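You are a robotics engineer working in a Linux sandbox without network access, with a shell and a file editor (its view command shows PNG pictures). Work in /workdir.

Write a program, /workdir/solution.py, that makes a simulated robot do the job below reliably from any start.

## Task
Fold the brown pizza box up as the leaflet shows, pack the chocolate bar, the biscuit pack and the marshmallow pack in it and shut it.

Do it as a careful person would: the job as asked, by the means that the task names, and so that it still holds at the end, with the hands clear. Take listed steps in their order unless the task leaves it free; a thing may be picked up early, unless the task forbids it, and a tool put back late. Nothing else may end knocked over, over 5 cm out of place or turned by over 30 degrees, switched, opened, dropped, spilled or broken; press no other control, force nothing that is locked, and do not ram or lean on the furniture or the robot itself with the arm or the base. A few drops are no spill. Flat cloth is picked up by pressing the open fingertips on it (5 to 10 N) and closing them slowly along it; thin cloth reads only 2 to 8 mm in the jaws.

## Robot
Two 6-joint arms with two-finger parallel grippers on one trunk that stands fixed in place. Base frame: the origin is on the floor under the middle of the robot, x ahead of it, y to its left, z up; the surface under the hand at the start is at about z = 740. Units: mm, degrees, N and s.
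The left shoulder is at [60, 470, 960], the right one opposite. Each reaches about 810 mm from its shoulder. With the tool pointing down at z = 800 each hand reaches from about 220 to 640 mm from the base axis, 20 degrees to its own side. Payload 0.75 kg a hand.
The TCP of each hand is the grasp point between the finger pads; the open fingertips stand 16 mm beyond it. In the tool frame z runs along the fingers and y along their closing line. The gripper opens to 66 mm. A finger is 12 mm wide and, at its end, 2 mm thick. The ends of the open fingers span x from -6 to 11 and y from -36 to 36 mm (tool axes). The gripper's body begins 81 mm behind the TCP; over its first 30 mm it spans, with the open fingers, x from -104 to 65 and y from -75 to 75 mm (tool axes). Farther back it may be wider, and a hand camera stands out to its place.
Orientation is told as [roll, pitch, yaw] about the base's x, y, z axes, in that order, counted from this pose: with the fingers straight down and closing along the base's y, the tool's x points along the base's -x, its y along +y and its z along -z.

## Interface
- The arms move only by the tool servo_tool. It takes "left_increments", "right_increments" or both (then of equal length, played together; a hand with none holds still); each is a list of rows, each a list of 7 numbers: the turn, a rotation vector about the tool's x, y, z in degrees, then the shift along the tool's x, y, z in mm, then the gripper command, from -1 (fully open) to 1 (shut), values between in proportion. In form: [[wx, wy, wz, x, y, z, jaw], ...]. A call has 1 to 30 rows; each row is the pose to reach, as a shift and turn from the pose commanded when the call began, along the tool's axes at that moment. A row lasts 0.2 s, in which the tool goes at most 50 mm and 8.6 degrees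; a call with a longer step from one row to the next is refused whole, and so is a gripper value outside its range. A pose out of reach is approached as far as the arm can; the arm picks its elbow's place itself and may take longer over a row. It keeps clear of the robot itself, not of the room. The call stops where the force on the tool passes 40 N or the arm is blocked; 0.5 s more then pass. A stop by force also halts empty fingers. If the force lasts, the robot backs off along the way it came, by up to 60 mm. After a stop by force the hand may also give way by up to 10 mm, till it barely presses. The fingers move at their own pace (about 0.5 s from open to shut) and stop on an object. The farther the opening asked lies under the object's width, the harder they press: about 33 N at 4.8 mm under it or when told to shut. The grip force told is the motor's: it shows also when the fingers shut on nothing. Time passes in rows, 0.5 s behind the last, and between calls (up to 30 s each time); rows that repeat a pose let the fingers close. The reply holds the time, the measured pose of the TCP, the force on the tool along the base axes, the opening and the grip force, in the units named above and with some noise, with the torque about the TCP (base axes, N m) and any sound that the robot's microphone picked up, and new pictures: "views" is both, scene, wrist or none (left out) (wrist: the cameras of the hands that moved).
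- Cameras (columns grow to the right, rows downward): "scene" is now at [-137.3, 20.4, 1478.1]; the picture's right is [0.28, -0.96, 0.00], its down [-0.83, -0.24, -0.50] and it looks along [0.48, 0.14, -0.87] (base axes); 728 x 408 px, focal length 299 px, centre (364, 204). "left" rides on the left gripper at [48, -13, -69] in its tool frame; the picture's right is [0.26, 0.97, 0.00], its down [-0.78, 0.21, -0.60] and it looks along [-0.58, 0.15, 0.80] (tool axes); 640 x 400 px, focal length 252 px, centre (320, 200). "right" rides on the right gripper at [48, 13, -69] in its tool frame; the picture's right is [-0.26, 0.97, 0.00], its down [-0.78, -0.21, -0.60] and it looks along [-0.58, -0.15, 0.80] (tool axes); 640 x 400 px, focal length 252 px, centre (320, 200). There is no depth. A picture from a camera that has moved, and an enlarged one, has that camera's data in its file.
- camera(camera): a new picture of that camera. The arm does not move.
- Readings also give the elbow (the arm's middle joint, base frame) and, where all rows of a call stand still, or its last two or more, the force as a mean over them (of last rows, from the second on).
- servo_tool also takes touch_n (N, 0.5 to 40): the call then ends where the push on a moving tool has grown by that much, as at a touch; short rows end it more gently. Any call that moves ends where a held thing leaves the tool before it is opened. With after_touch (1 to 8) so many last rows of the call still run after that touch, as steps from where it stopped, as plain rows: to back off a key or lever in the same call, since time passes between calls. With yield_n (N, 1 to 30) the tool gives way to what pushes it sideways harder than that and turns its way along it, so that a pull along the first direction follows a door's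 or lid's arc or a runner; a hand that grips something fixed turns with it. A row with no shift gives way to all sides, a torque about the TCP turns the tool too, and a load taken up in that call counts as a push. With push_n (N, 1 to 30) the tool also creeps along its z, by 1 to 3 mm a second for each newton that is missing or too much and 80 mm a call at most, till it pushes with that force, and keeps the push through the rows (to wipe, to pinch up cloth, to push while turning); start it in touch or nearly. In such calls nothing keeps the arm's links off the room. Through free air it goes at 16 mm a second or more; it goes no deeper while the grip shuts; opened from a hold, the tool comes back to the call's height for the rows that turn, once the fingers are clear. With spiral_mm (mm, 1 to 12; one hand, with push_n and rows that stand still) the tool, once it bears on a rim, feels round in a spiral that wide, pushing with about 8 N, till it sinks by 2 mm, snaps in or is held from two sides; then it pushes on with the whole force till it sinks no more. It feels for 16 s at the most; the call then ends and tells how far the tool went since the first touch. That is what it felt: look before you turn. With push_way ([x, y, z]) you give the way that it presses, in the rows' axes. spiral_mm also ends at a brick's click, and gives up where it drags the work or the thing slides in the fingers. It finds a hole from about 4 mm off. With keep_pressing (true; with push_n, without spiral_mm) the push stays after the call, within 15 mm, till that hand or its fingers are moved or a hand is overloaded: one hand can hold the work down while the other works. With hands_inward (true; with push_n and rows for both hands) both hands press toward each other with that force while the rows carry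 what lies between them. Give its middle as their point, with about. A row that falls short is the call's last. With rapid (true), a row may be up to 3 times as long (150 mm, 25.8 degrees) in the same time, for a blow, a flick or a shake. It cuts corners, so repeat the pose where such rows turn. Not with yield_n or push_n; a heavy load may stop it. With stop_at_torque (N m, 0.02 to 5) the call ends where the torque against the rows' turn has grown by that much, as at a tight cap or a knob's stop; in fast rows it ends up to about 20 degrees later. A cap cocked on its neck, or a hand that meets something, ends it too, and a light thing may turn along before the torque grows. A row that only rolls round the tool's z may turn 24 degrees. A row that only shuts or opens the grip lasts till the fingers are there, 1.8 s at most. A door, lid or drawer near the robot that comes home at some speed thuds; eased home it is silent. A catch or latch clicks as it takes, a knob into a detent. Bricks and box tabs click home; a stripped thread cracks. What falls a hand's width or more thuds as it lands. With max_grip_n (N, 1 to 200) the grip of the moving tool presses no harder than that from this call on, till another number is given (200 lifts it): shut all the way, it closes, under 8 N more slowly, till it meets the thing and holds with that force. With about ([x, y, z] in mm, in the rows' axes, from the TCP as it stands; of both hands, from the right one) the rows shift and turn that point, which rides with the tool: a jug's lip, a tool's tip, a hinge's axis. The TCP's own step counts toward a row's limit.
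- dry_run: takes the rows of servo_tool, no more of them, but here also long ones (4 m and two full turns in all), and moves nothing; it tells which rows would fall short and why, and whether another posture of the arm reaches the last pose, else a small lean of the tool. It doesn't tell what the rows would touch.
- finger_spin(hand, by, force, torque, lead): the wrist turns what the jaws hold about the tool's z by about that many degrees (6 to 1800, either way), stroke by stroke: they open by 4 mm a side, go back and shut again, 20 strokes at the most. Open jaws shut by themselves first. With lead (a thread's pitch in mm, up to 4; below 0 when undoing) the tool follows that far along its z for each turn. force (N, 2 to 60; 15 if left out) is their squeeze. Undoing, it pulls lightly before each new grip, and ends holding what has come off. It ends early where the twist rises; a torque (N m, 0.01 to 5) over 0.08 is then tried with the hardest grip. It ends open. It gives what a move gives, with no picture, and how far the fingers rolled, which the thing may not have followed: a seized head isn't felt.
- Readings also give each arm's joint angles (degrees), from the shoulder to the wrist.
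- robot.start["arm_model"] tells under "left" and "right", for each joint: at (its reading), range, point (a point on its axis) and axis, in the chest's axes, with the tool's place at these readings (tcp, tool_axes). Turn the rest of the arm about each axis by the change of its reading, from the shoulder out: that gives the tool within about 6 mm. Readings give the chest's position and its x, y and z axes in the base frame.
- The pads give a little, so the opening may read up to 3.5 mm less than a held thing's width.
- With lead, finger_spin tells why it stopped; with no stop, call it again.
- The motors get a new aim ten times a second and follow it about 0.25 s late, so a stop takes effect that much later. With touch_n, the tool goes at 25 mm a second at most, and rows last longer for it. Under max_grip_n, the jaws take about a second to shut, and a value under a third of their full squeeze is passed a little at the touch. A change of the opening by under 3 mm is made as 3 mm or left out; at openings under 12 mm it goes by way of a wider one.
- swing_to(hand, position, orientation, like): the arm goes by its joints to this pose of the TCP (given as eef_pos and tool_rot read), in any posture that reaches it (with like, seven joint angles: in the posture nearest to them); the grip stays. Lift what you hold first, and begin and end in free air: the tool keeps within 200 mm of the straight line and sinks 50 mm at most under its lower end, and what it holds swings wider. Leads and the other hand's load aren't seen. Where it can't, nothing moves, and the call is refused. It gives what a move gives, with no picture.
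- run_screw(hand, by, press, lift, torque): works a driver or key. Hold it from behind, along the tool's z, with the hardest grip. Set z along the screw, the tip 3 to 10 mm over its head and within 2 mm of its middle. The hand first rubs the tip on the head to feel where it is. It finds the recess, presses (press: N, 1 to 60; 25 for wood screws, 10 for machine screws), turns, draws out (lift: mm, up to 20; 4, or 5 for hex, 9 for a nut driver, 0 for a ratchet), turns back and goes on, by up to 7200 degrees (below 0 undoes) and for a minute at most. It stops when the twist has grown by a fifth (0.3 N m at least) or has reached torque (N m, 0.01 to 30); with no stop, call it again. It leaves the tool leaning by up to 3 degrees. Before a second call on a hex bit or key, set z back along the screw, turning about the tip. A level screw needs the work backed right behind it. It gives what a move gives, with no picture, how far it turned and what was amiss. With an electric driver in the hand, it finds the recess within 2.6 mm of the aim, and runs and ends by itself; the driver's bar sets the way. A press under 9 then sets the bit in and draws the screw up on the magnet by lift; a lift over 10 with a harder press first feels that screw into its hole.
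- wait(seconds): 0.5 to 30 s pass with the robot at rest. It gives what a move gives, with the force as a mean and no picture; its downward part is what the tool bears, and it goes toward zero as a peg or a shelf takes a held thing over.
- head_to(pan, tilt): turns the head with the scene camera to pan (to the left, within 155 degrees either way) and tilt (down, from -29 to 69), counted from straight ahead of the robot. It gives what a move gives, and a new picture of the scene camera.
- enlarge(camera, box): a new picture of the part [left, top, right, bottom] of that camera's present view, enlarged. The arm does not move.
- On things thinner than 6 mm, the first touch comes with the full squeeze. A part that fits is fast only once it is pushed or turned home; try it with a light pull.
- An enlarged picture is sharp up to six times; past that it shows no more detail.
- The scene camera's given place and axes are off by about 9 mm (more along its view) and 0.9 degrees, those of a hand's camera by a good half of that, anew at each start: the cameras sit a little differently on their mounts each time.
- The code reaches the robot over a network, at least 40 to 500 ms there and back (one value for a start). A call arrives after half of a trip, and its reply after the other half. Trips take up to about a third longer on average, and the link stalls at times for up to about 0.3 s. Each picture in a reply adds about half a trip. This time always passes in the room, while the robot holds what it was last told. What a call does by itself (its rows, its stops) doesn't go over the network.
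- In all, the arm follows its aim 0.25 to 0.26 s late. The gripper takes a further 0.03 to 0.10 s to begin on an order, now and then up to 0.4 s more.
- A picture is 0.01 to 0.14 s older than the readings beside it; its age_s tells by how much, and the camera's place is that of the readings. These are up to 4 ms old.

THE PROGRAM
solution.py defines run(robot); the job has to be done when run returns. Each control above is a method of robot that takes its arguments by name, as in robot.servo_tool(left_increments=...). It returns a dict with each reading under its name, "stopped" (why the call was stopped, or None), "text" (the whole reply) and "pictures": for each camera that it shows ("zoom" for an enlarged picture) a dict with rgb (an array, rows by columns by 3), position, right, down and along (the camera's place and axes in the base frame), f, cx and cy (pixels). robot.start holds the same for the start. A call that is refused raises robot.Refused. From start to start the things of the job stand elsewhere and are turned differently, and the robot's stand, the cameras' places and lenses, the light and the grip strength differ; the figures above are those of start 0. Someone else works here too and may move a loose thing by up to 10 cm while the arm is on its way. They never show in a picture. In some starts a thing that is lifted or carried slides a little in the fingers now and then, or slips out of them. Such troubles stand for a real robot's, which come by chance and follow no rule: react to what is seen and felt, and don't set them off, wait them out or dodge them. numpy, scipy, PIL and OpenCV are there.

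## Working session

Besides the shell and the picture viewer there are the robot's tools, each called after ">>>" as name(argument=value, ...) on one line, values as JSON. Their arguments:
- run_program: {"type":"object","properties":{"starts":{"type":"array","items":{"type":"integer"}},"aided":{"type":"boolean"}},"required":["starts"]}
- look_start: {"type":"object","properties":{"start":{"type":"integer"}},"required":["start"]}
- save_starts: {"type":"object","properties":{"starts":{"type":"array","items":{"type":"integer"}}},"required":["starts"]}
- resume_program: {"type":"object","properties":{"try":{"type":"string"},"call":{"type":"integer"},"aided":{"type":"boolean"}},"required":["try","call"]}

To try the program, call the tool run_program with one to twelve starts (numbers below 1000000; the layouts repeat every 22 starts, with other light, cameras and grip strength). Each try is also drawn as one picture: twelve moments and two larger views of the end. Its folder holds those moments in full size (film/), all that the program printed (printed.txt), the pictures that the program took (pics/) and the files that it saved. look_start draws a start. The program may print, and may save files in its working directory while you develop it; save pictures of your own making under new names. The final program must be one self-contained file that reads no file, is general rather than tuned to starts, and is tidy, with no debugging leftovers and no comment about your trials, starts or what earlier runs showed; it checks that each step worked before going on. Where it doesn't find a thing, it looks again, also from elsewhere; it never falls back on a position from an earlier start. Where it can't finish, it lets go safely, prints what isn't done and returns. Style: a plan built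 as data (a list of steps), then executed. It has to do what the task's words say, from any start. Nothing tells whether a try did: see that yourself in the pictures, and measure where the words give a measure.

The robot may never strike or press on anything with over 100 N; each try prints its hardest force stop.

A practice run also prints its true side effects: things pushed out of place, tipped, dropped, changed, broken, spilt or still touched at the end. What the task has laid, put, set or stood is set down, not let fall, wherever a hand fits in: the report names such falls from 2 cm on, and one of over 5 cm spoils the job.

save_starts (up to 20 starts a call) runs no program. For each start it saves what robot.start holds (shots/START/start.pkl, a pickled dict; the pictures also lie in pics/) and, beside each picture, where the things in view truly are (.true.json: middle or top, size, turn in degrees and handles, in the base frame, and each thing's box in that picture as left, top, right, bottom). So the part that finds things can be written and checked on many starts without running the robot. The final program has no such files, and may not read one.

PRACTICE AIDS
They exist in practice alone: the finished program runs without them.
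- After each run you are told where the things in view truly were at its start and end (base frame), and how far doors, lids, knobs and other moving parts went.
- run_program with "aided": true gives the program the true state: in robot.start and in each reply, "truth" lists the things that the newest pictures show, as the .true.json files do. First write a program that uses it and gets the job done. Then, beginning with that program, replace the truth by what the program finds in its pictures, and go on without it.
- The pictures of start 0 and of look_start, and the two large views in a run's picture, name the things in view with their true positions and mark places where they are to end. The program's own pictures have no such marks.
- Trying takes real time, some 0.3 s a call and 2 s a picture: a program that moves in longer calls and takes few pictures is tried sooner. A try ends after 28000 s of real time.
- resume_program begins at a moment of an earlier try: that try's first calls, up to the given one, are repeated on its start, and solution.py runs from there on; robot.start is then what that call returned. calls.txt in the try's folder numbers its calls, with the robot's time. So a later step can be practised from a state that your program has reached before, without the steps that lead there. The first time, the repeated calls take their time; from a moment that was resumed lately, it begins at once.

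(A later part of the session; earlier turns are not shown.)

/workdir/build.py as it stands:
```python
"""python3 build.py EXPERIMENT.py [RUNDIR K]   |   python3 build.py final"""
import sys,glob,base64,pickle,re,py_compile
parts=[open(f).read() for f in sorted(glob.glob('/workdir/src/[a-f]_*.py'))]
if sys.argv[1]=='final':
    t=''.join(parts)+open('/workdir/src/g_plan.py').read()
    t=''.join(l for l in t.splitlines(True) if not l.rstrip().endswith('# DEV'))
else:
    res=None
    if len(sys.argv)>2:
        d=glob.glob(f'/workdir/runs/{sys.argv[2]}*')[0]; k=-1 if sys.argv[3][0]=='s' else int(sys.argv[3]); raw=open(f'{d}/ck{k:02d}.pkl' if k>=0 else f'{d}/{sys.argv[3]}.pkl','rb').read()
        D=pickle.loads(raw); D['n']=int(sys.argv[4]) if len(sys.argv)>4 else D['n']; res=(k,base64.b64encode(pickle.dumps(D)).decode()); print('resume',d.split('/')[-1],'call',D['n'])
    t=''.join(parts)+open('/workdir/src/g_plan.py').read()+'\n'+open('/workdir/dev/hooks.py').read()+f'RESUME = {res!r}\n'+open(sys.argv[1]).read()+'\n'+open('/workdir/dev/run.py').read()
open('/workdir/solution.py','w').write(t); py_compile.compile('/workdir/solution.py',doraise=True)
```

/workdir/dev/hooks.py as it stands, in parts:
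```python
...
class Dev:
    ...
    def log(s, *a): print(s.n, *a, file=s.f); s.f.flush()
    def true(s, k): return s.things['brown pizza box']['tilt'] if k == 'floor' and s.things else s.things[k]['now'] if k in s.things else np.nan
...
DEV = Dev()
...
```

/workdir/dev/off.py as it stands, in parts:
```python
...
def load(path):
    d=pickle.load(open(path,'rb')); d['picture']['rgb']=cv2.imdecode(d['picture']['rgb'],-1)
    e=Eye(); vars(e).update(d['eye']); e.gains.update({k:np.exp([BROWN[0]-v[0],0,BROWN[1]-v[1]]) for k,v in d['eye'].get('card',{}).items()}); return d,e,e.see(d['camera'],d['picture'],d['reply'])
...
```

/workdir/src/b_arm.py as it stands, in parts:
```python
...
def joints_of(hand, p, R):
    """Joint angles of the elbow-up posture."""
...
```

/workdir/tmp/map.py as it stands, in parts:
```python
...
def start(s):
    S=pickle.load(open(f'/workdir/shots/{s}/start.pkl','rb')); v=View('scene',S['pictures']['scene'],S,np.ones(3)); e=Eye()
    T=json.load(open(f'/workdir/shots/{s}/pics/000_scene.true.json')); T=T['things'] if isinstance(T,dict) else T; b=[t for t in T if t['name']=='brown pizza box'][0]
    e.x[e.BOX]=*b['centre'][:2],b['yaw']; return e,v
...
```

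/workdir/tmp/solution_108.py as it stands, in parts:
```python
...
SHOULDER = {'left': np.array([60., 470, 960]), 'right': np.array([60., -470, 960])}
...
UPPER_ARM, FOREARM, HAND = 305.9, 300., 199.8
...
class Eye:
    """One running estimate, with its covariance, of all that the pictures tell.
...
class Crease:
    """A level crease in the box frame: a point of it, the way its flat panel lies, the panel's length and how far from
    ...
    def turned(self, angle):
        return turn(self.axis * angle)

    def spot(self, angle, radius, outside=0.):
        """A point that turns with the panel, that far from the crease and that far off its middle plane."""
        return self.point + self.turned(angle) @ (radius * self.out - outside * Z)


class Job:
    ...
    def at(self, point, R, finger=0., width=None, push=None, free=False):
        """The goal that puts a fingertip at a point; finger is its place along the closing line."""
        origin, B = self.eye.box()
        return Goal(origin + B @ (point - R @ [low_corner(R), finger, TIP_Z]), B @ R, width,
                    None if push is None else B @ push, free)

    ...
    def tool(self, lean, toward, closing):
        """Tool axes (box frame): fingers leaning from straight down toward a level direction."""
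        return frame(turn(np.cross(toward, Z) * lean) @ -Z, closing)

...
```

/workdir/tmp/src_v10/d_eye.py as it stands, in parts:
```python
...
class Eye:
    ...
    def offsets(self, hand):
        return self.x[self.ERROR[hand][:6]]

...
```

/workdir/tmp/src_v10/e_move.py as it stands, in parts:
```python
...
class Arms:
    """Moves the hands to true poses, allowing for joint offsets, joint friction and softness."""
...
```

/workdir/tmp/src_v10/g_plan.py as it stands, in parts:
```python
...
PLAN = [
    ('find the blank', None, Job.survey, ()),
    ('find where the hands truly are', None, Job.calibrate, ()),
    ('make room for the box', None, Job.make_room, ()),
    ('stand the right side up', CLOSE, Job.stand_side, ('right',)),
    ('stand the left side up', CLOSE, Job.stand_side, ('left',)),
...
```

View /workdir/tmp/a.png

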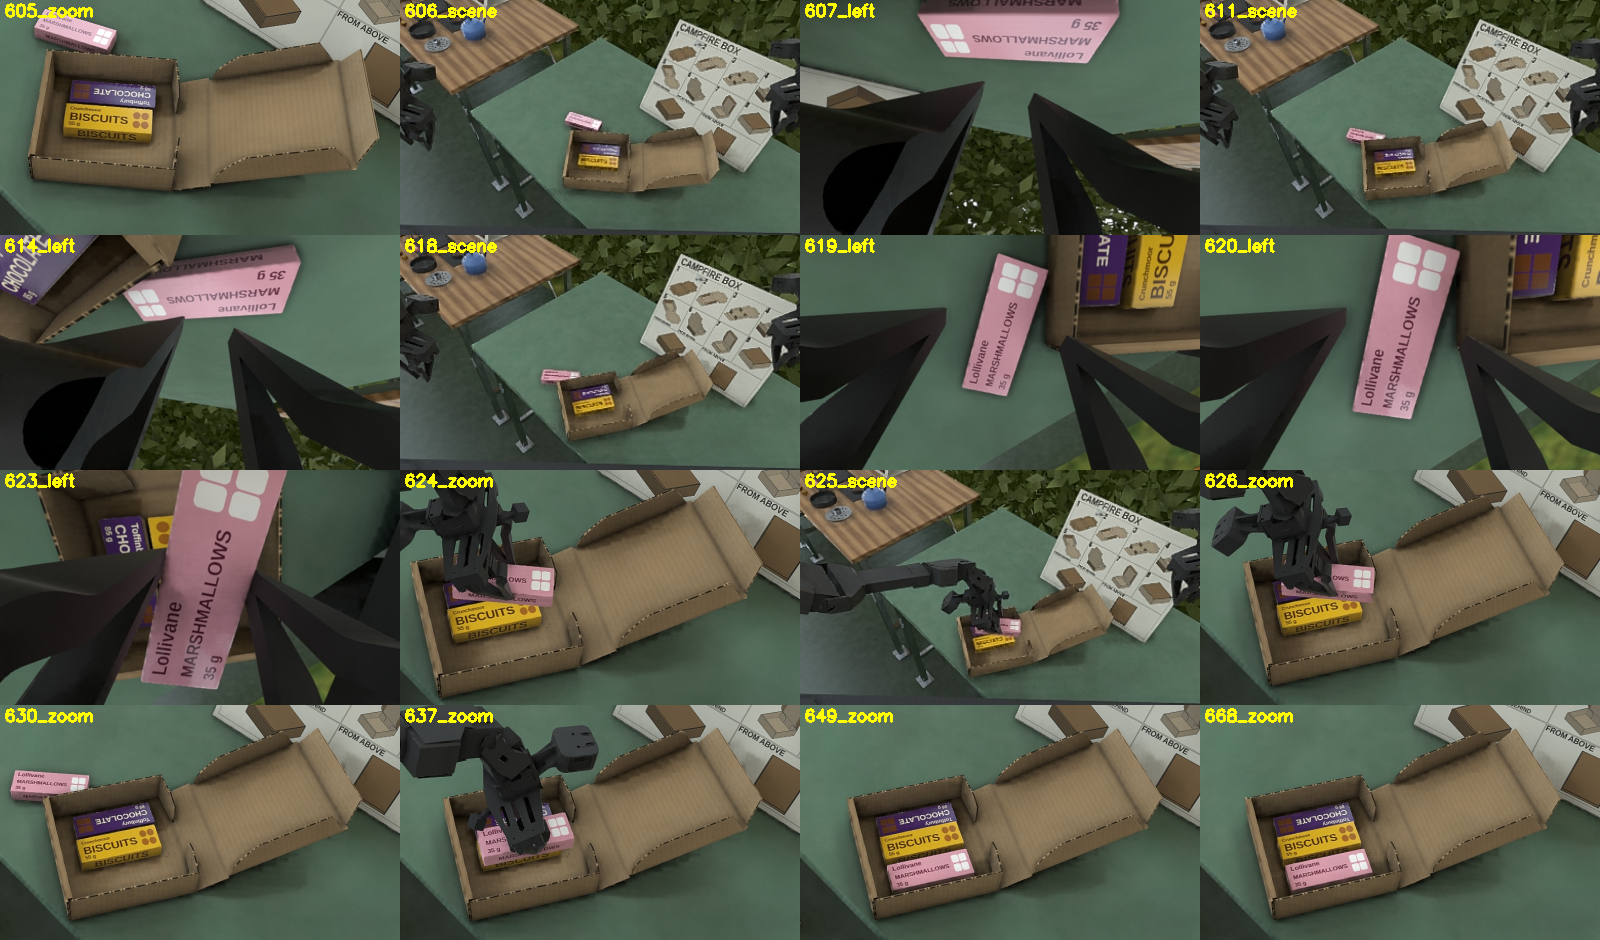

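```bash
cd /workdir && cat dev/x102.py dev/all.py dev/run.py; echo ------; cat dev/fake2.py; python3 - <<'E'
import pickle,glob
s=pickle.load(open(sorted(glob.glob('/workdir/shots/*/start.pkl'))[0],'rb'))
print([ (j['range']) for j in s['arm_model']['right']['joints']] if 'joints' in s['arm_model']['right'] else s['arm_model']['right'].keys())
E
```

```text
PLAN[11:] = []

def run(robot):
    DEV.fake = robot.fake_box if type(robot).__name__ == 'Fake' else False; DEV.n = -1; DEV.called(robot.start)
    job = Job(robot); first = 0
    if DEV.fake: DEV.things = robot.things
    if RESUME:
        first = RESUME[0] + 1; DEV.load(job, RESUME[1]); DEV.fake and type(robot).resume(robot, job); job.overview = job.view = job.eye.see('scene', job.arms.call('camera', camera='scene')['pictures']['scene'], job.arms.reply)
    try:
        for k, step in list(enumerate(PLAN))[first:]:
            DEV.step = k; DEV.log('==', k, step[0], 't', job.arms.reply['time_s'])
            if not perform(robot, job, *step): DEV.log('GAVE UP'); break
            DEV.state(job, f'ck{k}'); DEV.save(job, k)
    except Exception:
        DEV.trouble(job); print('EXC', traceback.format_exc().strip().split('\n')[-1][:80])
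    DEV.log('END t', job.arms.reply['time_s'])
------
"""kinematics-only stand-in: python3 dev/fake2.py START..  (reach, step size, clearance, python errors of solution.py)"""
import sys,os,pickle,json,numpy as np
D_=f'/workdir/tmp/f{os.environ.get("K",0)}'; os.makedirs(D_,exist_ok=True); os.chdir(D_); sys.path.insert(0,'/workdir/dev'); import body
from scipy.spatial.transform import Rotation as Rot
from scipy.spatial import cKDTree
class Fake:
    class Refused(Exception): pass
    def __init__(s,n,G):
        s.worst={}; s.G=G; s.start=pickle.load(open(f'/workdir/shots/{n}/start.pkl','rb')); d={}
        for c in ['scene','left','right']:
            for x in json.load(open(f'/workdir/shots/{n}/pics/000_{c}.true.json'))['things']: d[x['name']]=x
        s.things=d; b=d['brown pizza box']; s.fake_box=eval(os.environ['BOX']) if 'BOX' in os.environ else [*b['centre'][:2],b['yaw']%360]
        s.st=dict(s.start,left_grasp_force=10,right_grasp_force=10); s.n=0; s.w={'left':66,'right':66}; s.P={h:G['read_pose'](s.st,h) for h in s.w}; s.rows=0; s.pics=0; s.msgs=[]
    def resume(s,job):
        for h in s.w: s.P[h]=job.arms.sent[h]=(job.arms.goal[h].p,job.arms.goal[h].R); s.w[h]=job.arms.goal[h].width
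        job.eye.x[:30]=0
    def chk(s,h,p,R):
        G=s.G; q=G['joints_of'](h,p,R); D=np.linalg.norm(p-199.8*R[:,2]-G['SHOULDER'][h]); bad=[]
        k=getattr(G['DEV'],'step',0); m=max((min(603-D,(70-q[1]-78.8)*3),h[0]+'f'),(q[4]*2,h[0]+'p'),((175-abs(q[3]))/2,h[0]+'r'),((175-abs(q[5]))/2,h[0]+'6'),key=lambda v:-v[0]); s.worst[k]=min(s.worst.get(k,(999,)),m)
        if D>592: bad.append(f'far{D:.0f}')
        if q[4]<8 or q[4]>125: bad.append('pitch')
        if q[1]+78.8>67: bad.append(f'sh{q[1]+78.8:.0f}')
        if abs(q[3])>170 or abs(q[5])>172: bad.append(f'roll{q[3]:.0f},{q[4]:.0f},{q[5]:.0f}')
        p0,R0=s.P[h]
        if np.linalg.norm(p-p0)>49.5 or np.linalg.norm(G['turn_of'](R@R0.T))>8.55: bad.append('STEP')
        o=G['OTHER'][h]; A=body.cloud(h,p,R,s.w[h])
        if np.linalg.norm(p-s.P[o][0])<400:
            d=body.clearance(A,body.cloud(o,*s.P[o],s.w[o]))
            if d<15: bad.append(f'hands{d:.0f}'); os.environ.get('V') and print(s.n,h,round(d),p.round(),R[:,0].round(1),s.P[o][0].round(),s.P[o][1][:,0].round(1))
        if A[0][:,2].min()<745: bad.append(f'table{A[0][:,2].min():.0f}')
        Q=np.vstack(A); s.worst[k]=min(s.worst[k],(np.maximum(Q[:,0]-170,Q[:,2]-880).min(),h[0]+'P'))
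        if ((Q[:,0]<178)&(Q[:,2]<895)).any(): bad.append('plate')
        s.P[h]=(p,R); s.st[h+'_eef_pos']=list(p); s.st[h+'_tool_rot']=list(Rot.from_matrix(R@G['DOWN']).as_euler('xyz',degrees=True)); s.st[h+'_grip_width']=s.w[h]
        return f'{s.n}{h[0]}:{",".join(bad)}' if bad else None
    def out(s):
        r=dict(s.st); r['pictures']=dict(s.start['pictures']); r['pictures']['zoom']=r['pictures']['scene']; return r
    def servo_tool(s,**k):
        s.n+=1; s.n=s.G['DEV'].n+1; P=dict(s.P); ms={}; s.pics+=bool(k.get('views'))
        n=len(k.get('left_increments') or k['right_increments']); s.rows+=n
        for i in range(n):
            for h in ('left','right'):
                if h+'_increments' in k:
                    r=k[h+'_increments'][i]; p,R=P[h]; s.w[h]=max(2,33*(1-r[6])); m=s.chk(h,p+R@r[3:6],R@Rot.from_rotvec(np.radians(r[:3])).as_matrix())
                    if m: ms.setdefault(h,[]).append(m)
        for m in ms.values(): s.msgs.append(m[len(m)//2])
        return s.out()
    def __getattr__(s,name):
        def f(**k): s.n+=1; s.pics+=1; return s.out()
        return f
def patch(G,n):
    G['Eye'].fit_pack=lambda e,v,name,pose=None,inside=False:(G['DEV'].pack(name),1)
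    if n%22!=8: G['Eye'].bulk=lambda e,v:np.zeros(G['MAP'].shape[:2],np.float32)
    else:
        import glob,cv2
        d=pickle.load(open(sorted(glob.glob('/workdir/runs/090_start%s/v[0-9]*.pkl'%os.environ.get('O',30)))[-3],'rb')); d['picture']['rgb']=cv2.imdecode(d['picture']['rgb'],-1)
        def th(job,pan,tilt):
            job.arms.call('head_to',pan=pan,tilt=tilt); job.eye.x[:6]=d['eye']['x'][:6]; job.eye.gains=d['eye']['gains']; job.overview=job.eye.see('scene',d['picture'],d['reply'])
        G['Job'].turn_head=th
for n in (sys.argv[1:] if sys.argv[1]!='all' else range(22)):
    G={'__name__':'x'}; exec(compile(open('/workdir/solution.py').read(),'solution.py','exec'),G)
    f=Fake(int(n),G); patch(G,int(n)); G['run'](f); os.environ.get('W') and (print(' '.join(f'{k}:{v[0]:.0f}{v[1]}' for k,v in f.worst.items() if v[0]<25)) or sys.exit()); print('start',n,'calls',f.n,'pics',f.pics,'s',f.rows//5,' '.join(f.msgs[:14]),len(f.msgs) or '')
dict_keys(['at', 'range', 'point', 'axis', 'slides', 'tcp', 'tool_axes'])
```

```bash
cd /workdir && python3 - <<'E'
import pickle,glob
s=pickle.load(open(sorted(glob.glob('/workdir/shots/*/start.pkl'))[0],'rb'))
print(s['arm_model']['right']['range'])
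E
sed -n '/def called/,/def /p' dev/hooks.py; cat L; cat > dev/x110.py <<'E'
PLAN[5:] = []
_rows = Arms.rows
def rows(self, hand, goals, speed, spin):
    r = _rows(self, hand, goals, speed, spin)
    q = np.array([joints_of(hand, g.p, g.R) - self.eye.offsets(hand) for g in r])
    if hand == 'right' and (abs(q[:, 3]).max() > 135 or q[:, 4].min() < 14): DEV.log('wrist', len(r), np.int32(q[::max(1, len(r) // 6), 3:]).tolist())
    return r
Arms.rows = rows
E
python3 build.py dev/x110.py
```

```text
[[-175.0, 175.0], [-104.0, 70.0], [0.0, 0.0], [2.0, 178.0], [-175.0, 175.0], [-105.0, 126.0], [-175.0, 175.0]]
    def called(s, r):
        s.n += 1; t = r.get('truth')
        for x in (t['things'] if isinstance(t, dict) else t) if t else []:
            k = x['name'].replace('brown pizza box ', ''); s.things[SHORT.get(k, k)] = x
        heard = [l[:200] for l in r.get('text', '').split('\n') if l.strip() and not re.match(r'(time_s|left_|right_|chest|head pan|(left|right) joints allow|stopped|stops so far)', l)] if 'left_eef_pos' in r else []
        if heard: s.log('   TEXT', heard)
        if r.get('stopped'): s.log('   STOP', r['stopped'][:120])
    def log(s, *a): print(s.n, *a, file=s.f); s.f.flush()
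#!/bin/bash
# L RUN FROM TO [cols]
grep -v "stops so far" /workdir/runs/$1*/log.txt | awk -v a=$2 -v b=$3 '$1>=a && $1<=b' | sed 's/  */ /g; s/\[ /[/g; s/<run_path>.//' | cut -c1-${4:-180}
```

>>> run_program(starts=[354,364,373], aided=true)

```text
start 354: the program ran to its end; ended at 421 s after 180 calls; force stops 0; side effects: none; picture: runs/110_start354/film.png
truly, at the start (base frame, mm): brown pizza box middle [416.0, -28.0, 741.0], turned 167.0 degrees; chocolate bar middle [250.0, 296.0, 748.0], turned -74.0 degrees; brown pizza box inside top [416.0, -29.0, 743.0], turned 167.0 degrees; biscuit pack middle [335.0, 285.0, 751.0], turned -102.0 degrees; marshmallow pack middle [497.0, 266.0, 751.0], turned -69.0 degrees; brown pizza box right side middle [302.0, -2.0, 741.0], turned to -0.0 degrees (shut 90.0, open 0.0); brown pizza box right back ear middle [275.0, -121.0, 741.0], turned to 0.0 degrees (shut 90.0, open 0.0); brown pizza box right front ear middle [329.0, 118.0, 741.0], turned to -0.0 degrees (shut 90.0, open 0.0); brown pizza box inner wall middle [456.0, 148.0, 741.0], turned to 0.0 degrees (shut 90.0, open 0.0); brown pizza box back wall middle [389.0, -147.0, 741.0], turned to -0.0 degrees (shut 90.0, open 0.0); brown pizza box front wall middle [443.0, 92.0, 741.0], turned to -0.0 degrees (shut 90.0, open 0.0); brown pizza box wall top middle [450.0, 120.0, 741.0], turned to 0.0 degrees (shut 90.0, open 0.0); brown pizza box right lid wing middle [258.0, -241.0, 741.0], turned to 0.0 degrees (shut 90.0, open 0.0); brown pizza box left side middle [531.0, -53.0, 741.0], turned to 0.0 degrees (shut 90.0, open 0.0); brown pizza box lid middle [364.0, -261.0, 741.0], turned to -0.0 degrees (shut 90.0, open 0.0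); brown pizza box left back ear middle [504.0, -172.0, 741.0], turned to 0.0 degrees (shut 90.0, open 0.0)
truly, at the end (base frame, mm): brown pizza box middle [401.0, -48.0, 742.0], turned 174.0 degrees; chocolate bar middle [250.0, 296.0, 748.0], turned -74.0 degrees; brown pizza box inside top [401.0, -50.0, 743.0], turned 174.0 degrees; biscuit pack middle [335.0, 285.0, 751.0], turned -102.0 degrees; marshmallow pack middle [497.0, 266.0, 751.0], turned -69.0 degrees; brown pizza box lid flap middle [363.0, -398.0, 742.0], turned to 0.1 degrees (shut 90.0, open 0.0); brown pizza box right lid wing middle [268.0, -278.0, 742.0], turned to 0.1 degrees (shut 90.0, open 0.0); brown pizza box lid middle [375.0, -286.0, 741.0], turned to 0.0 degrees (shut 90.0, open 0.0); brown pizza box left lid wing middle [481.0, -301.0, 742.0], turned to 0.1 degrees (shut 90.0, open 0.0); brown pizza box right back ear middle [284.0, -155.0, 767.0], turned to -27.7 degrees (shut 90.0, open 0.0); brown pizza box right front ear middle [309.0, 82.0, 767.0], turned to -27.4 degrees (shut 90.0, open 0.0); brown pizza box inner wall middle [420.0, 131.0, 742.0], turned to -0.0 degrees (shut 90.0, open 0.0); brown pizza box back wall middle [388.0, -170.0, 742.0], turned to -0.1 degrees (shut 90.0, open 0.0); brown pizza box wall top middle [417.0, 102.0, 742.0], turned to 0.4 degrees (shut 90.0, open 0.0); brown pizza box left back ear middle [497.0, -175.0, 767.0], turned to -36.6 degrees (shut 90.0, open 0.0); brown pizza box front wall middle [414.0, 74.0, 741.0], turned to 0.0 degrees (shut 90.0, open 0.0)
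truly, parts that move: brown pizza box right side turns from 90 (shut) to 0 (open) degrees: -0 at the start, -0 to 154.4 on the way, 90.5 at the end; brown pizza box right back ear turns from 90 (shut) to 0 (open) degrees: 0 at the start, -52.9 to 0 on the way, -27.7 at the end; brown pizza box right front ear turns from 90 (shut) to 0 (open) degrees: -0 at the start, -52.5 to -0 on the way, -27.4 at the end; brown pizza box inner wall turns from 90 (shut) to 0 (open) degrees: 0 at the start, 0 to 0 on the way, -0 at the end; brown pizza box back wall turns from 90 (shut) to 0 (open) degrees: -0 at the start, -2.2 to 0.2 on the way, -0.1 at the end; brown pizza box front wall turns from 90 (shut) to 0 (open) degrees: -0 at the start, -0 to 2.2 on the way, 0 at the end; brown pizza box wall top turns from 90 (shut) to 0 (open) degrees: 0 at the start, 0 to 0.5 on the way, 0.4 at the end; brown pizza box right lid wing turns from 90 (shut) to 0 (open) degrees: 0 at the start, 0 to 0.1 on the way, 0.1 at the end

start 364: the program ran to its end; ended at 396 s after 190 calls; force stops 0; side effects: none; picture: runs/110_start364/film.png
truly, at the start (base frame, mm): brown pizza box middle [370.0, -39.0, 741.0], turned -173.0 degrees; chocolate bar middle [311.0, 282.0, 748.0], turned -68.0 degrees; brown pizza box inside top [370.0, -41.0, 743.0], turned -173.0 degrees; biscuit pack middle [531.0, 270.0, 751.0], turned 97.0 degrees; marshmallow pack middle [622.0, 261.0, 751.0], turned -104.0 degrees; brown pizza box right side middle [253.0, -54.0, 741.0], turned to -0.0 degrees (shut 90.0, open 0.0); brown pizza box back wall middle [385.0, -160.0, 741.0], turned to -0.0 degrees (shut 90.0, open 0.0); brown pizza box front wall middle [354.0, 82.0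, 741.0], turned to -0.0 degrees (shut 90.0, open 0.0); brown pizza box left side middle [486.0, -24.0, 741.0], turned to 0.0 degrees (shut 90.0, open 0.0); brown pizza box right back ear middle [269.0, -174.0, 741.0], turned to 0.0 degrees (shut 90.0, open 0.0); brown pizza box wall top middle [351.0, 111.0, 741.0], turned to -0.0 degrees (shut 90.0, open 0.0); brown pizza box right front ear middle [238.0, 68.0, 741.0], turned to -0.0 degrees (shut 90.0, open 0.0); brown pizza box left back ear middle [501.0, -145.0, 741.0], turned to 0.0 degrees (shut 90.0, open 0.0); brown pizza box left front ear middle [470.0, 98.0, 741.0], turned to -0.0 degrees (shut 90.0, open 0.0); brown pizza box inner wall middle [347.0, 139.0, 741.0], turned to 0.0 degrees (shut 90.0, open 0.0); brown pizza box lid middle [400.0, -276.0, 741.0], turned to -0.0 degrees (shut 90.0, open 0.0)
truly, at the end (base frame, mm): brown pizza box middle [399.0, -46.0, 742.0], turned 178.0 degrees; chocolate bar middle [311.0, 282.0, 748.0], turned -68.0 degrees; brown pizza box inside top [399.0, -48.0, 743.0], turned 178.0 degrees; biscuit pack middle [531.0, 270.0, 751.0], turned 97.0 degrees; marshmallow pack middle [622.0, 261.0, 751.0], turned -104.0 degrees; brown pizza box lid flap middle [389.0, -398.0, 742.0], turned to 0.1 degrees (shut 90.0, open 0.0); brown pizza box right lid wing middle [285.0, -286.0, 742.0], turned to 0.1 degrees (shut 90.0, open 0.0); brown pizza box lid middle [392.0, -285.0, 741.0], turned to 0.2 degrees (shut 90.0, open 0.0); brown pizza box right back ear middle [287.0, -159.0, 768.0], turned to -38.4 degrees (shut 90.0, open 0.0); brown pizza box inner wall middle [404.0, 133.0, 742.0], turned to -0.0 degrees (shut 90.0, open 0.0); brown pizza box left lid wing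 middle [499.0, -292.0, 742.0], turned to 0.1 degrees (shut 90.0, open 0.0); brown pizza box right front ear middle [293.0, 73.0, 767.0], turned to -38.1 degrees (shut 90.0, open 0.0); brown pizza box wall top middle [403.0, 105.0, 742.0], turned to 0.9 degrees (shut 90.0, open 0.0); brown pizza box back wall middle [395.0, -169.0, 742.0], turned to -0.2 degrees (shut 90.0, open 0.0); brown pizza box front wall middle [402.0, 76.0, 742.0], turned to -0.1 degrees (shut 90.0, open 0.0); brown pizza box left back ear middle [506.0, -163.0, 767.0], turned to -42.6 degrees (shut 90.0, open 0.0)
truly, parts that move: brown pizza box right side turns from 90 (shut) to 0 (open) degrees: -0 at the start, -0 to 160.5 on the way, 91.3 at the end; brown pizza box back wall turns from 90 (shut) to 0 (open) degrees: -0 at the start, -2.4 to 0.3 on the way, -0.2 at the end; brown pizza box front wall turns from 90 (shut) to 0 (open) degrees: -0 at the start, -0.1 to 2.2 on the way, -0.1 at the end; brown pizza box left side turns from 90 (shut) to 0 (open) degrees: 0 at the start, 0 to 161.9 on the way, 90.2 at the end; brown pizza box right back ear turns from 90 (shut) to 0 (open) degrees: 0 at the start, -72.3 to 0 on the way, -38.4 at the end; brown pizza box wall top turns from 90 (shut) to 0 (open) degrees: -0 at the start, -0 to 1 on the way, 0.9 at the end; brown pizza box right front ear turns from 90 (shut) to 0 (open) degrees: -0 at the start, -71.9 to -0 on the way, -38.1 at the end; brown pizza box left back ear turns from 90 (shut) to 0 (open) degrees: 0 at the start, -77 to 0.1 on the way, -42.6 at the end

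start 373: the program ran to its end; ended at 385 s after 190 calls; force stops 0; side effects: none; picture: runs/110_start373/film.png
truly, at the start (base frame, mm): brown pizza box middle [443.0, -88.0, 741.0], turned -159.0 degrees; chocolate bar middle [395.0, 243.0, 748.0], turned 85.0 degrees; brown pizza box inside top [443.0, -89.0, 743.0], turned -159.0 degrees; biscuit pack middle [465.0, 300.0, 751.0], turned -87.0 degrees; marshmallow pack middle [670.0, 276.0, 751.0], turned 84.0 degrees; brown pizza box right front ear middle [289.0, -15.0, 741.0], turned to -0.0 degrees (shut 90.0, open 0.0); brown pizza box right side middle [333.0, -130.0, 741.0], turned to 0.0 degrees (shut 90.0, open 0.0); brown pizza box front wall middle [399.0, 26.0, 741.0], turned to -0.0 degrees (shut 90.0, open 0.0); brown pizza box wall top middle [388.0, 53.0, 741.0], turned to -0.0 degrees (shut 90.0, open 0.0); brown pizza box inner wall middle [378.0, 80.0, 741.0], turned to 0.0 degrees (shut 90.0, open 0.0); brown pizza box right back ear middle [377.0, -243.0, 741.0], turned to 0.0 degrees (shut 90.0, open 0.0); brown pizza box back wall middle [486.0, -202.0, 741.0], turned to -0.0 degrees (shut 90.0, open 0.0); brown pizza box left front ear middle [508.0, 68.0, 741.0], turned to -0.0 degrees (shut 90.0, open 0.0); brown pizza box left side middle [552.0, -46.0, 741.0], turned to 0.0 degrees (shut 90.0, open 0.0); brown pizza box right lid wing middle [430.0, -353.0, 741.0], turned to 0.0 degrees (shut 90.0, open 0.0); brown pizza box left back ear middle [595.0, -160.0, 741.0], turned to 0.0 degrees (shut 90.0, open 0.0)
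truly, at the end (base frame, mm): brown pizza box middle [408.0, -46.0, 742.0], turned 177.0 degrees; chocolate bar middle [395.0, 243.0, 748.0], turned 85.0 degrees; brown pizza box inside top [408.0, -48.0, 743.0], turned 177.0 degrees; biscuit pack middle [465.0, 300.0, 751.0], turned -87.0 degrees; marshmallow pack middle [670.0, 276.0, 751.0], turned 84.0 degrees; brown pizza box lid flap middle [392.0, -398.0, 742.0], turned to 0.1 degrees (shut 90.0, open 0.0); brown pizza box right lid wing middle [290.0, -284.0, 742.0], turned to 0.0 degrees (shut 90.0, open 0.0); brown pizza box lid middle [397.0, -285.0, 742.0], turned to -0.0 degrees (shut 90.0, open 0.0); brown pizza box right back ear middle [293.0, -156.0, 767.0], turned to -41.2 degrees (shut 90.0, open 0.0); brown pizza box inner wall middle [416.0, 133.0, 742.0], turned to -0.0 degrees (shut 90.0, open 0.0); brown pizza box left lid wing middle [504.0, -294.0, 742.0], turned to 0.1 degrees (shut 90.0, open 0.0); brown pizza box right front ear middle [303.0, 74.0, 768.0], turned to -41.0 degrees (shut 90.0, open 0.0); brown pizza box wall top middle [415.0, 105.0, 742.0], turned to 0.4 degrees (shut 90.0, open 0.0); brown pizza box back wall middle [403.0, -168.0, 742.0], turned to 0.1 degrees (shut 90.0, open 0.0); brown pizza box front wall middle [414.0, 76.0, 742.0], turned to -0.2 degrees (shut 90.0, open 0.0); brown pizza box left back ear middle [510.0, -168.0, 766.0], turned to -31.7 degrees (shut 90.0, open 0.0)
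truly, parts that move: brown pizza box right front ear turns from 90 (shut) to 0 (open) degrees: -0 at the start, -75 to -0 on the way, -41 at the end; brown pizza box right side turns from 90 (shut) to 0 (open) degrees: 0 at the start, 0 to 161.4 on the way, 91.1 at the end; brown pizza box front wall turns from 90 (shut) to 0 (open) degrees: -0 at the start, -0.2 to 2.2 on the way, -0.2 at the end; brown pizza box wall top turns from 90 (shut) to 0 (open) degrees: -0 at the start, -0 to 0.5 on the way, 0.4 at the end; brown pizza box inner wall turns from 90 (shut) to 0 (open) degrees: 0 at the start, 0 to 0 on the way, -0 at the end; brown pizza box right back ear turns from 90 (shut) to 0 (open) degrees: 0 at the start, -75.4 to 0 on the way, -41.2 at the end; brown pizza box back wall turns from 90 (shut) to 0 (open) degrees: -0 at the start, -2.4 to 0.3 on the way, 0.1 at the end; brown pizza box left front ear turns from 90 (shut) to 0 (open) degrees: -0 at the start, -62.8 to 2.2 on the way, -32.3 at the end
```

```bash
cd /workdir && for s in 354 364 373; do echo "--- $s"; grep -E "wrist|base|TEXT|STOP|== [34]|ck3|calibrated" runs/110_start$s/log.txt | sed 's/  */ /g; s/\[ /[/g' | cut -c1-190 | tail -22; cat runs/110_start$s/printed.txt | cut -c1-200; done
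```

```text
--- 354
4 wrist 12 [[0, 81, 0], [0, 67, 0], [0, 54, 0], [0, 40, 0], [0, 27, 0], [0, 13, 0]]
10 calibrated [[97, 98, 92, 92, 91], [98, 90, 100, 100, 97]] [0.1 0.2 -0.7 -0.7 -1. -1.6] [-0.3 -0.1 0. 1.4 -1.8 3.4]
12 == 3 stand the right side up t 41.6
37 base [0. -0.3 -0.9] [0. -0.9 0.3]
90 ck3 box [427.3 -43.8 179.8] 0.87 [422.0, -44.0, 742.0] 180.0 0 rs 87~3/90 rfe -43~6/-28 rbe -43~6/-28 lfe 0~0/2
90 == 4 stand the left side up t 220.8
94 base [0. -0.6 -0.8] [0. -0.8 0.6]
135 wrist 11 [[84, 23, 34], [91, 22, 27], [98, 21, 19], [105, 20, 10], [113, 20, 2], [121, 20, -6], [129, 21, -15], [136, 22, -22], [142, 23, -30], [142, 23, -30], [142, 23, -30]]
136 wrist 18 [[142, 23, -30], [142, 22, -29], [140, 21, -27], [102, 19, 13], [66, 28, 56], [52, 42, 77]]
149 wrist 11 [[90, 21, 30], [97, 20, 22], [105, 20, 13], [113, 19, 5], [121, 20, -3], [129, 20, -12], [136, 21, -20], [143, 22, -28], [149, 23, -35], [149, 23, -35], [149, 23, -35]]
150 wrist 18 [[149, 23, -35], [149, 23, -34], [147, 22, -33], [110, 18, 7], [69, 26, 54], [54, 39, 75]]
156 wrist 12 [[54, 41, 79], [63, 31, 66], [82, 22, 43], [119, 18, 3], [155, 23, -36], [166, 27, -48]]
158 wrist 10 [[166, 27, -48], [167, 28, -49], [168, 28, -49], [168, 29, -50], [169, 29, -50], [170, 30, -51], [170, 30, -51], [171, 31, -51], [171, 31, -51], [171, 31, -51]]
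161 wrist 3 [[171, 31, -51], [171, 31, -51], [171, 31, -51]]
163 wrist 3 [[171, 31, -51], [171, 31, -51], [171, 31, -51]]
165 wrist 3 [[171, 31, -51], [171, 31, -51], [171, 31, -51]]
167 wrist 3 [[171, 31, -51], [171, 31, -51], [171, 31, -51]]
169 wrist 3 [[171, 31, -51], [171, 31, -51], [171, 31, -51]]
171 wrist 27 [[171, 31, -51], [171, 31, -51], [171, 31, -51], [171, 31, -51], [171, 31, -51], [171, 31, -51], [171, 31, -51]]
173 wrist 15 [[171, 31, -51], [171, 31, -51], [171, 31, -51], [170, 30, -51], [168, 29, -50], [167, 28, -49], [153, 22, -34], [153, 22, -34]]
175 wrist 10 [[153, 22, -34], [136, 19, -15], [113, 18, 8], [93, 20, 31], [77, 23, 48], [67, 28, 60], [60, 33, 69], [56, 39, 76], [56, 39, 76], [56, 39, 76]]
--- 364
4 wrist 12 [[0, 80, 0], [0, 67, 0], [0, 53, 0], [0, 40, 0], [0, 26, 0], [0, 13, 0]]
10 calibrated [[97, 96, 92, 94, 97], [100, 98, 86, 98, 99]] [-0.2 0.1 -0.2 0.1 2.1 2.3] [1.8 0. 0.5 -4.8 0.5 -2.9]
12 == 3 stand the right side up t 38.7
39 base [0. -0.3 -0.9] [0. -0.9 0.3]
107 ck3 box [411.8 -44.7 183.9] 0.98 [418.0, -45.0, 742.0] 184.0 0 rfe -40~1/-38 rbe -39~1/-38 lfe 0~0/2
107 == 4 stand the left side up t 230.4
112 base [0. -0.6 -0.8] [0. -0.8 0.6]
144 wrist 11 [[71, 21, 57], [76, 19, 50], [83, 17, 43], [91, 16, 34], [100, 15, 24], [110, 14, 13], [120, 14, 2], [131, 15, -8], [140, 16, -18], [140, 16, -18], [140, 16, -18]]
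145 wrist 17 [[140, 16, -18], [140, 16, -18], [141, 15, -19], [134, 14, -12], [87, 15, 38], [62, 23, 66], [52, 33, 80], [47, 44, 90], [46, 50, 94]]
161 wrist 11 [[76, 18, 53], [83, 16, 46], [91, 15, 37], [100, 14, 27], [111, 13, 15], [122, 13, 3], [133, 14, -7], [143, 15, -18], [151, 16, -27], [151, 16, -27], [151, 16, -27]]
162 wrist 18 [[151, 16, -27], [151, 15, -27], [149, 14, -25], [96, 13, 31], [59, 25, 73], [49, 41, 89]]
166 wrist 12 [[50, 42, 92], [55, 30, 82], [69, 19, 65], [107, 12, 24], [160, 15, -31], [174, 20, -46]]
168 wrist 10 [[174, 20, -46], [175, 21, -47], [176, 21, -48], [177, 22, -48], [177, 22, -49], [178, 23, -49], [178, 23, -49], [179, 24, -50], [179, 24, -50], [179, 24, -50]]
171 wrist 3 [[179, 24, -50], [179, 24, -50], [179, 24, -50]]
173 wrist 3 [[179, 24, -50], [179, 24, -50], [179, 24, -50]]
175 wrist 3 [[179, 24, -50], [179, 24, -50], [179, 24, -50]]
177 wrist 3 [[179, 24, -50], [179, 24, -50], [179, 24, -50]]
179 wrist 3 [[179, 24, -50], [179, 24, -50], [179, 24, -50]]
181 wrist 27 [[179, 24, -50], [179, 24, -50], [179, 24, -50], [179, 24, -50], [179, 24, -50], [179, 24, -50], [179, 24, -50]]
183 wrist 15 [[179, 24, -50], [179, 24, -50], [179, 24, -50], [178, 23, -49], [177, 22, -48], [175, 21, -47], [158, 14, -28], [158, 14, -28]]
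185 wrist 10 [[158, 14, -28], [131, 12, 0], [100, 12, 31], [78, 16, 55], [65, 21, 69], [58, 27, 78], [53, 33, 85], [51, 39, 90], [51, 39, 90], [51, 39, 90]]
--- 373
10 calibrated [[100, 97, 97, 89, 76], [95, 92, 86, 84, 92]] [-0.4 -0. -0.1 0.7 1.7 1. ] [-0.8 0.2 -0.4 2.1 1.8 1.4]
12 == 3 stand the right side up t 37.8
36 base [0. -0.3 -0.9] [0. -0.9 0.3]
107 ck3 box [420.6 -42.9 181.8] 0.98 [425.0, -44.0, 742.0] 182.0 0 rfe -44~1/-41 rbe -41~1/-41 lfe 0~0/2
107 == 4 stand the left side up t 225.9
114 base [0. -0.6 -0.8] [0. -0.8 0.6]
159 wrist 11 [[83, 20, 36], [89, 19, 29], [95, 18, 21], [103, 17, 13], [110, 17, 5], [118, 17, -3], [125, 18, -11], [132, 19, -19], [139, 20, -26], [139, 20, -26], [139, 20, -26]]
160 wrist 17 [[139, 20, -26], [139, 20, -26], [139, 19, -25], [136, 18, -22], [100, 16, 16], [73, 21, 46], [59, 29, 65], [51, 39, 78], [49, 44, 83]]
165 wrist 12 [[51, 40, 81], [59, 30, 68], [76, 21, 47], [108, 16, 12], [144, 19, -27], [156, 23, -41]]
167 wrist 10 [[156, 23, -41], [157, 24, -42], [158, 24, -42], [159, 25, -43], [160, 25, -44], [160, 26, -44], [161, 26, -45], [162, 27, -45], [162, 27, -45], [162, 27, -45]]
170 wrist 3 [[162, 27, -45], [162, 27, -45], [162, 27, -45]]
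172 wrist 3 [[162, 27, -45], [162, 27, -45], [162, 27, -45]]
174 wrist 3 [[162, 27, -45], [162, 27, -45], [162, 27, -45]]
176 wrist 3 [[162, 27, -45], [162, 27, -45], [162, 27, -45]]
178 wrist 3 [[162, 27, -45], [162, 27, -45], [162, 27, -45]]
180 wrist 3 [[162, 27, -45], [162, 27, -45], [162, 27, -45]]
181 wrist 27 [[162, 27, -45], [162, 27, -45], [162, 27, -45], [162, 27, -45], [162, 27, -45], [162, 27, -45], [162, 27, -45]]
183 wrist 15 [[162, 27, -45], [162, 27, -45], [162, 27, -45], [160, 26, -44], [159, 25, -43], [157, 23, -42], [142, 19, -25], [142, 19, -25]]
185 wrist 10 [[142, 19, -25], [124, 16, -5], [103, 16, 17], [85, 19, 37], [72, 22, 52], [63, 27, 63], [57, 33, 72], [53, 38, 78], [53, 38, 78], [53, 38, 78]]
```

```bash
cd /workdir && cat > tmp/lean.py <<'E'
exec(open('/workdir/tmp/solution_108.py').read())
job=Job.__new__(Job); job.eye=Eye()
def show(box,y,most,name='left side'):
    job.eye.x[Eye.BOX]=box
    c=Crease(name,(-91.5,y),-X,51.5,most); out=[]
    for lean in (20,25,30,35):
        R=job.tool(lean,-Y,c.out)
        def q(point,roll):
            g=job.at(point,c.turned(roll)@R); return joints_of('right',g.p,g.R),np.linalg.norm(g.p-HAND*g.R[:,2]-SHOULDER['right'])
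        far=[q(c.spot(0,25),0)[1],q(c.spot(0,25)+25*Z,0)[1],q(c.spot(0,25)+130*Z,0)[1],q(c.spot(90,40),0)[1]]
        a=q(c.spot(38,25),38)[0]; b=q(c.spot(162,40),most)[0]
        out.append(f'L{lean}: D{np.int32(far).tolist()} pry{a[3]:.0f}/{a[4]:.0f} fold{b[3]:.0f}/{b[4]:.0f}')
    print(box,y,most,' | '.join(out))
for box in ([400,-46,178],[410,-44,182],[418,-44,182],[428,-44,182],[428,-20,180]):
    show(box,57,40)
show([400,-46,178],57,34);show([400,-46,178],45,40);show([400,-46,178],70,40)
E
python3 tmp/lean.py
```

```text
[400, -46, 178] 57 40 L20: D[539, 539, 552, 520] pry-94/10 fold-118/17 | L25: D[530, 529, 540, 509] pry-144/7 fold-145/17 | L30: D[521, 520, 530, 499] pry170/10 fold-168/20 | L35: D[513, 512, 520, 490] pry151/16 fold175/24
[410, -44, 182] 57 40 L20: D[561, 560, 572, 540] pry-80/6 fold-126/13 | L25: D[552, 552, 562, 530] pry-177/3 fold-158/14 | L30: D[544, 543, 553, 522] pry141/9 fold177/17 | L35: D[537, 536, 544, 514] pry132/16 fold161/22
[418, -44, 182] 57 40 L20: D[567, 567, 579, 546] pry-71/6 fold-125/13 | L25: D[559, 558, 569, 537] pry174/2 fold-159/13 | L30: D[551, 550, 560, 528] pry135/9 fold174/16 | L35: D[544, 543, 551, 521] pry127/16 fold159/22
[428, -44, 182] 57 40 L20: D[576, 576, 587, 555] pry-58/6 fold-123/11 | L25: D[567, 567, 578, 545] pry143/1 fold-161/12 | L30: D[560, 559, 568, 537] pry125/8 fold171/15 | L35: D[553, 552, 560, 529] pry122/15 fold155/21
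[428, -20, 180] 57 40 L20: D[583, 583, 594, 563] pry-55/10 fold-103/13 | L25: D[573, 573, 584, 552] pry-71/3 fold-138/11 | L30: D[565, 564, 573, 543] pry137/5 fold-173/13 | L35: D[557, 556, 564, 534] pry129/12 fold166/18
[400, -46, 178] 57 34 L20: D[539, 539, 552, 520] pry-94/10 fold-95/10 | L25: D[530, 529, 540, 509] pry-144/7 fold-142/8 | L30: D[521, 520, 530, 499] pry170/10 fold178/12 | L35: D[513, 512, 520, 490] pry151/16 fold160/18
[400, -46, 178] 45 40 L20: D[546, 546, 558, 527] pry-85/10 fold-112/17 | L25: D[536, 536, 547, 516] pry-131/6 fold-139/16 | L30: D[527, 526, 536, 506] pry175/9 fold-165/18 | L35: D[519, 518, 526, 497] pry153/15 fold177/23
[400, -46, 178] 70 40 L20: D[532, 532, 544, 512] pry-103/9 fold-124/17 | L25: D[522, 522, 534, 502] pry-155/8 fold-150/18 | L30: D[514, 513, 523, 492] pry167/12 fold-172/21 | L35: D[507, 505, 513, 483] pry150/18 fold172/25
```

```bash
cd /workdir && python3 - <<'E'
import json,glob
for n in (8,30,0,3):
    for f in glob.glob(f'shots/{n}/pics/000_scene.true.json'):
        for x in json.load(open(f))['things']:
            if 'leaflet' in x['name']: print(n,{k:v for k,v in x.items() if k!='box'})
E
grep -h -E "station|room|ck1[4-7]" runs/107_start338/log.txt runs/10[27]_start{316,294}/log.txt 2>/dev/null | sed 's/  */ /g; s/\[ /[/g' | cut -c1-130 | tail -8
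echo; grep -h "ck17" runs/107_start*/log.txt runs/102_start*/log.txt | sed 's/  */ /g; s/\[ /[/g' | awk '{print $4,$5,$6}' | tr '\n' ' '; echo; grep -h "ck14" runs/107_start*/log.txt runs/102_start*/log.txt | sed 's/  */ /g; s/\[ /[/g' | awk '{print $4,$5,$6}' | tr '\n' ' '; echo;  grep -h "ck17" runs/107_start339/log.txt | cut -c1-250
```

```text
407 station [414. -20. 178.] [410.6 -8.6 176. ] [0.1 0. ]
479 station [418. -28. 178.] [403.6 -14. 170.3] [0. 0.]
555 station [418. -28. 178.] [422.5 -26.3 176.7] [0.1 0. ]
568 ck14 box [421.8 -25.3 177. ] 0.78 [426.0, -21.0, 741.0] 177.0 0 back 23~1/24 lid -1~1/-2 flap 55~0/52 rbe 86~2/85 rw 95~3/96 l
568 station [418. -36. 182.] [421.8 -25.3 177. ] [0. 0.]
587 ck15 box [422.4 -25.3 176.9] 0.78 [426.0, -21.0, 741.0] 177.0 0 back 22~1/24 lid -1~1/-2 flap 55~0/52 rbe 86~2/85 rw 96~3/96 l
600 ck16 box [435.2 -29.3 176.4] 0.77 [439.0, -25.0, 741.0] 177.0 0 back 22~1/24 lid -1~1/-2 flap 55~0/52 rbe 86~2/84 rw 96~3/96 l
619 ck17 box [434.7 -30. 176.5] 0.77 [438.0, -26.0, 741.0] 177.0 0 back 21~1/23 lid -0~1/-2 flap 55~0/52 rbe 86~2/84 rw 96~3/96 ls

[429.7 -36.7 178.8] [432.5 -41. 177.2] [430.9 -38.5 178.7] [424.6 -36.9 179.3] [429.8 -40.9 180.2] [426. -41.6 179.3] [432.8 -40.6 179.1] [428.6 -37.4 180. [428. -38.9 177.6] [430.2 -40.3 179.2] [431.8 -42.9 178.8] [429.1 -40.9 180.2] [426.6 -46.7 181.1] [426.7 -37.3 179.4] [428.9 -40.3 179.7] [434.7 -30. 176.5] [426.8 -38.1 180.4] [423.4 -40.5 180.7] [431.7 -41.7 179.8] [428.6 -39. 179.6] [427.6 -38.4 180.4] [428.5 -40.6 178.1] 
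[421.9 -39.1 180.8] [421.8 -41. 179.1] [422.8 -38.7 180.4] [421.3 -37.2 179.9] [419.9 -20.8 175.5] [423.9 -42.4 181.7] [420.6 -41.9 180.6] [422.8 -39.9 180.8] [421.2 -37.2 181.3] [420.1 -39.5 179.7] [421. -39.8 180.8] [422.9 -41.7 180. [421.2 -41.2 181.8] [422.1 -46.6 182.6] [419.4 -37.2 180.8] [419.7 -38.6 180.9] [421.8 -25.3 177. [422.1 -38.1 181.2] [418.2 -38.7 181. [423.7 -40.4 181.1] [423.1 -40.7 180.5] [423. -38.7 181.5] [422. -41. 179.3] 
507 ck17 box [429.8 -40.9 180.2] 0.96 [425.0, -40.0, 741.0] 181.0 0 back 22~1/24 lid -0~1/-1 flap 53~0/51 rbe 83~2/84 rw 95~3/96 lbe 86~0/86 lw 96~0/96
```

```bash
cd /workdir && cat dev/fake8.py; cat dev/hooks.py | sed -n 1,200p | grep -n "def " ; ls shots | tr '\n' ' '
```

```text
"""python3 dev/fake8.py x y yaw : reach and leaflet/table-edge clearance in layout 8 with that station"""
import sys,os,re
st=[float(a) for a in sys.argv[1:4]]; sys.argv=sys.argv[:1]+['8']; os.environ['K']='8_%d'%os.getpid()
src=open('/workdir/dev/fake2.py').read(); exec(src[:src.index('for n in (sys.argv')])
A=np.array([413,-482,740.]); d=np.array([.674,.738,0]); n=np.array([-.738,.674,0]); up=-n*np.sin(np.radians(32))+[0,0,np.cos(np.radians(32))]; N=np.cross(d,up); N*=np.sign(N@n)
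def leaf(Q):
    Q=Q-A; a,b,c=Q@d,Q@up,Q@N; out=np.hypot(np.maximum(0,np.maximum(-a,a-420)),np.maximum(0,np.maximum(-b,b-297)))
    return np.where(out>0,np.hypot(out,c),c).min()
chk=Fake.chk; L={}
def chk2(s,h,p,R):
    m=chk(s,h,p,R); k=getattr(s.G['DEV'],'step',0); Q=np.vstack(body.cloud(h,p,R,s.w[h])); L[k]=min(L.get(k,(999,)),(leaf(Q),h[0],s.n))
    low=Q[Q[:,2]<746]
    if len(low): L[k+.5]=min(L.get(k+.5,(999,)),(((low[:,0]-220-low[:,1])/1.414).min(),'edge',s.n))
    return m
Fake.chk=chk2
G={'__name__':'x'}; exec(compile(open('/workdir/solution.py').read(),'solution.py','exec'),G)
if st: G['STATION'][:]=st
f=Fake(8,G); patch(G,8)
if st: f.fake_box=st
import shutil; G['run'](f); print(''.join(l for l in open('log.txt') if re.search(os.environ.get('G','station|spot|base|TROUBLE'),l))); shutil.rmtree(D_)
s=G['STATION']; T=G['turn'](G['Z']*s[2]); card=leaf(np.vstack([np.c_[P,0*P[:,0]] for i,P in G['OUTLINES']])@T.T+[s[0],s[1],742])
print(st,'card %.0f'%(card/.85),'| reach',' '.join(f'{k}:{v[0]:.0f}{v[1]}' for k,v in f.worst.items() if v[0]<20),'| leaf',' '.join(f'{k}:{v[0]:.0f}{v[1]}@{v[2]}' for k,v in L.items() if v[0]<25),'|',' '.join(f.msgs[:8]))
4:def abbr(k): return ''.join(w[0] for w in k.split()) if ' ' in k else k
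6:    def __init__(s): s.done = set(); s.n = 0; s.things = {}; s.f = open('log.txt', 'w'); s.fake = s.torque = False; s.reply = None
7:    def called(s, r):
14:    def log(s, *a): print(s.n, *a, file=s.f); s.f.flush()
15:    def true(s, k): return s.things['brown pizza box']['tilt'] if k == 'floor' and s.things else s.things[k]['now'] if k in s.things else np.nan
16:    def state(s, job, tag=''):
19:    def hand(s, job, h, tag='', *panels):
22:    def trouble(s, job):
24:    def keep(s, job, camera, picture, options):
28:    def pack(s, k): t = s.things.get(k); return np.array([*t['centre'][:2], t['yaw']]) if t else None
29:    def packed(s, name):
32:    def look(s, job, h): job.arms.call('camera', camera=h)
33:    def draw(s, job):
41:    def save(s, job, k):
46:    def load(s, job, blob):
0 1 10 1000 1001 1002 1003 1004 1005 1006 1007 1008 1009 1010 1011 1012 1013 1014 1015 1016 1017 1018 1019 1020 1021 1022 1023 1024 1025 1026 1027 1028 1029 1030 1031 1032 1033 1034 1035 1036 1037 1038 1039 1040 1041 1042 1043 1044 1045 1046 1047 1048 1049 1050 1051 1052 1053 1054 1055 1056 1057 1058 11 12 13 14 15 16 17 18 19 2 20 21 3 4 5 56 6 7 8 9 
```

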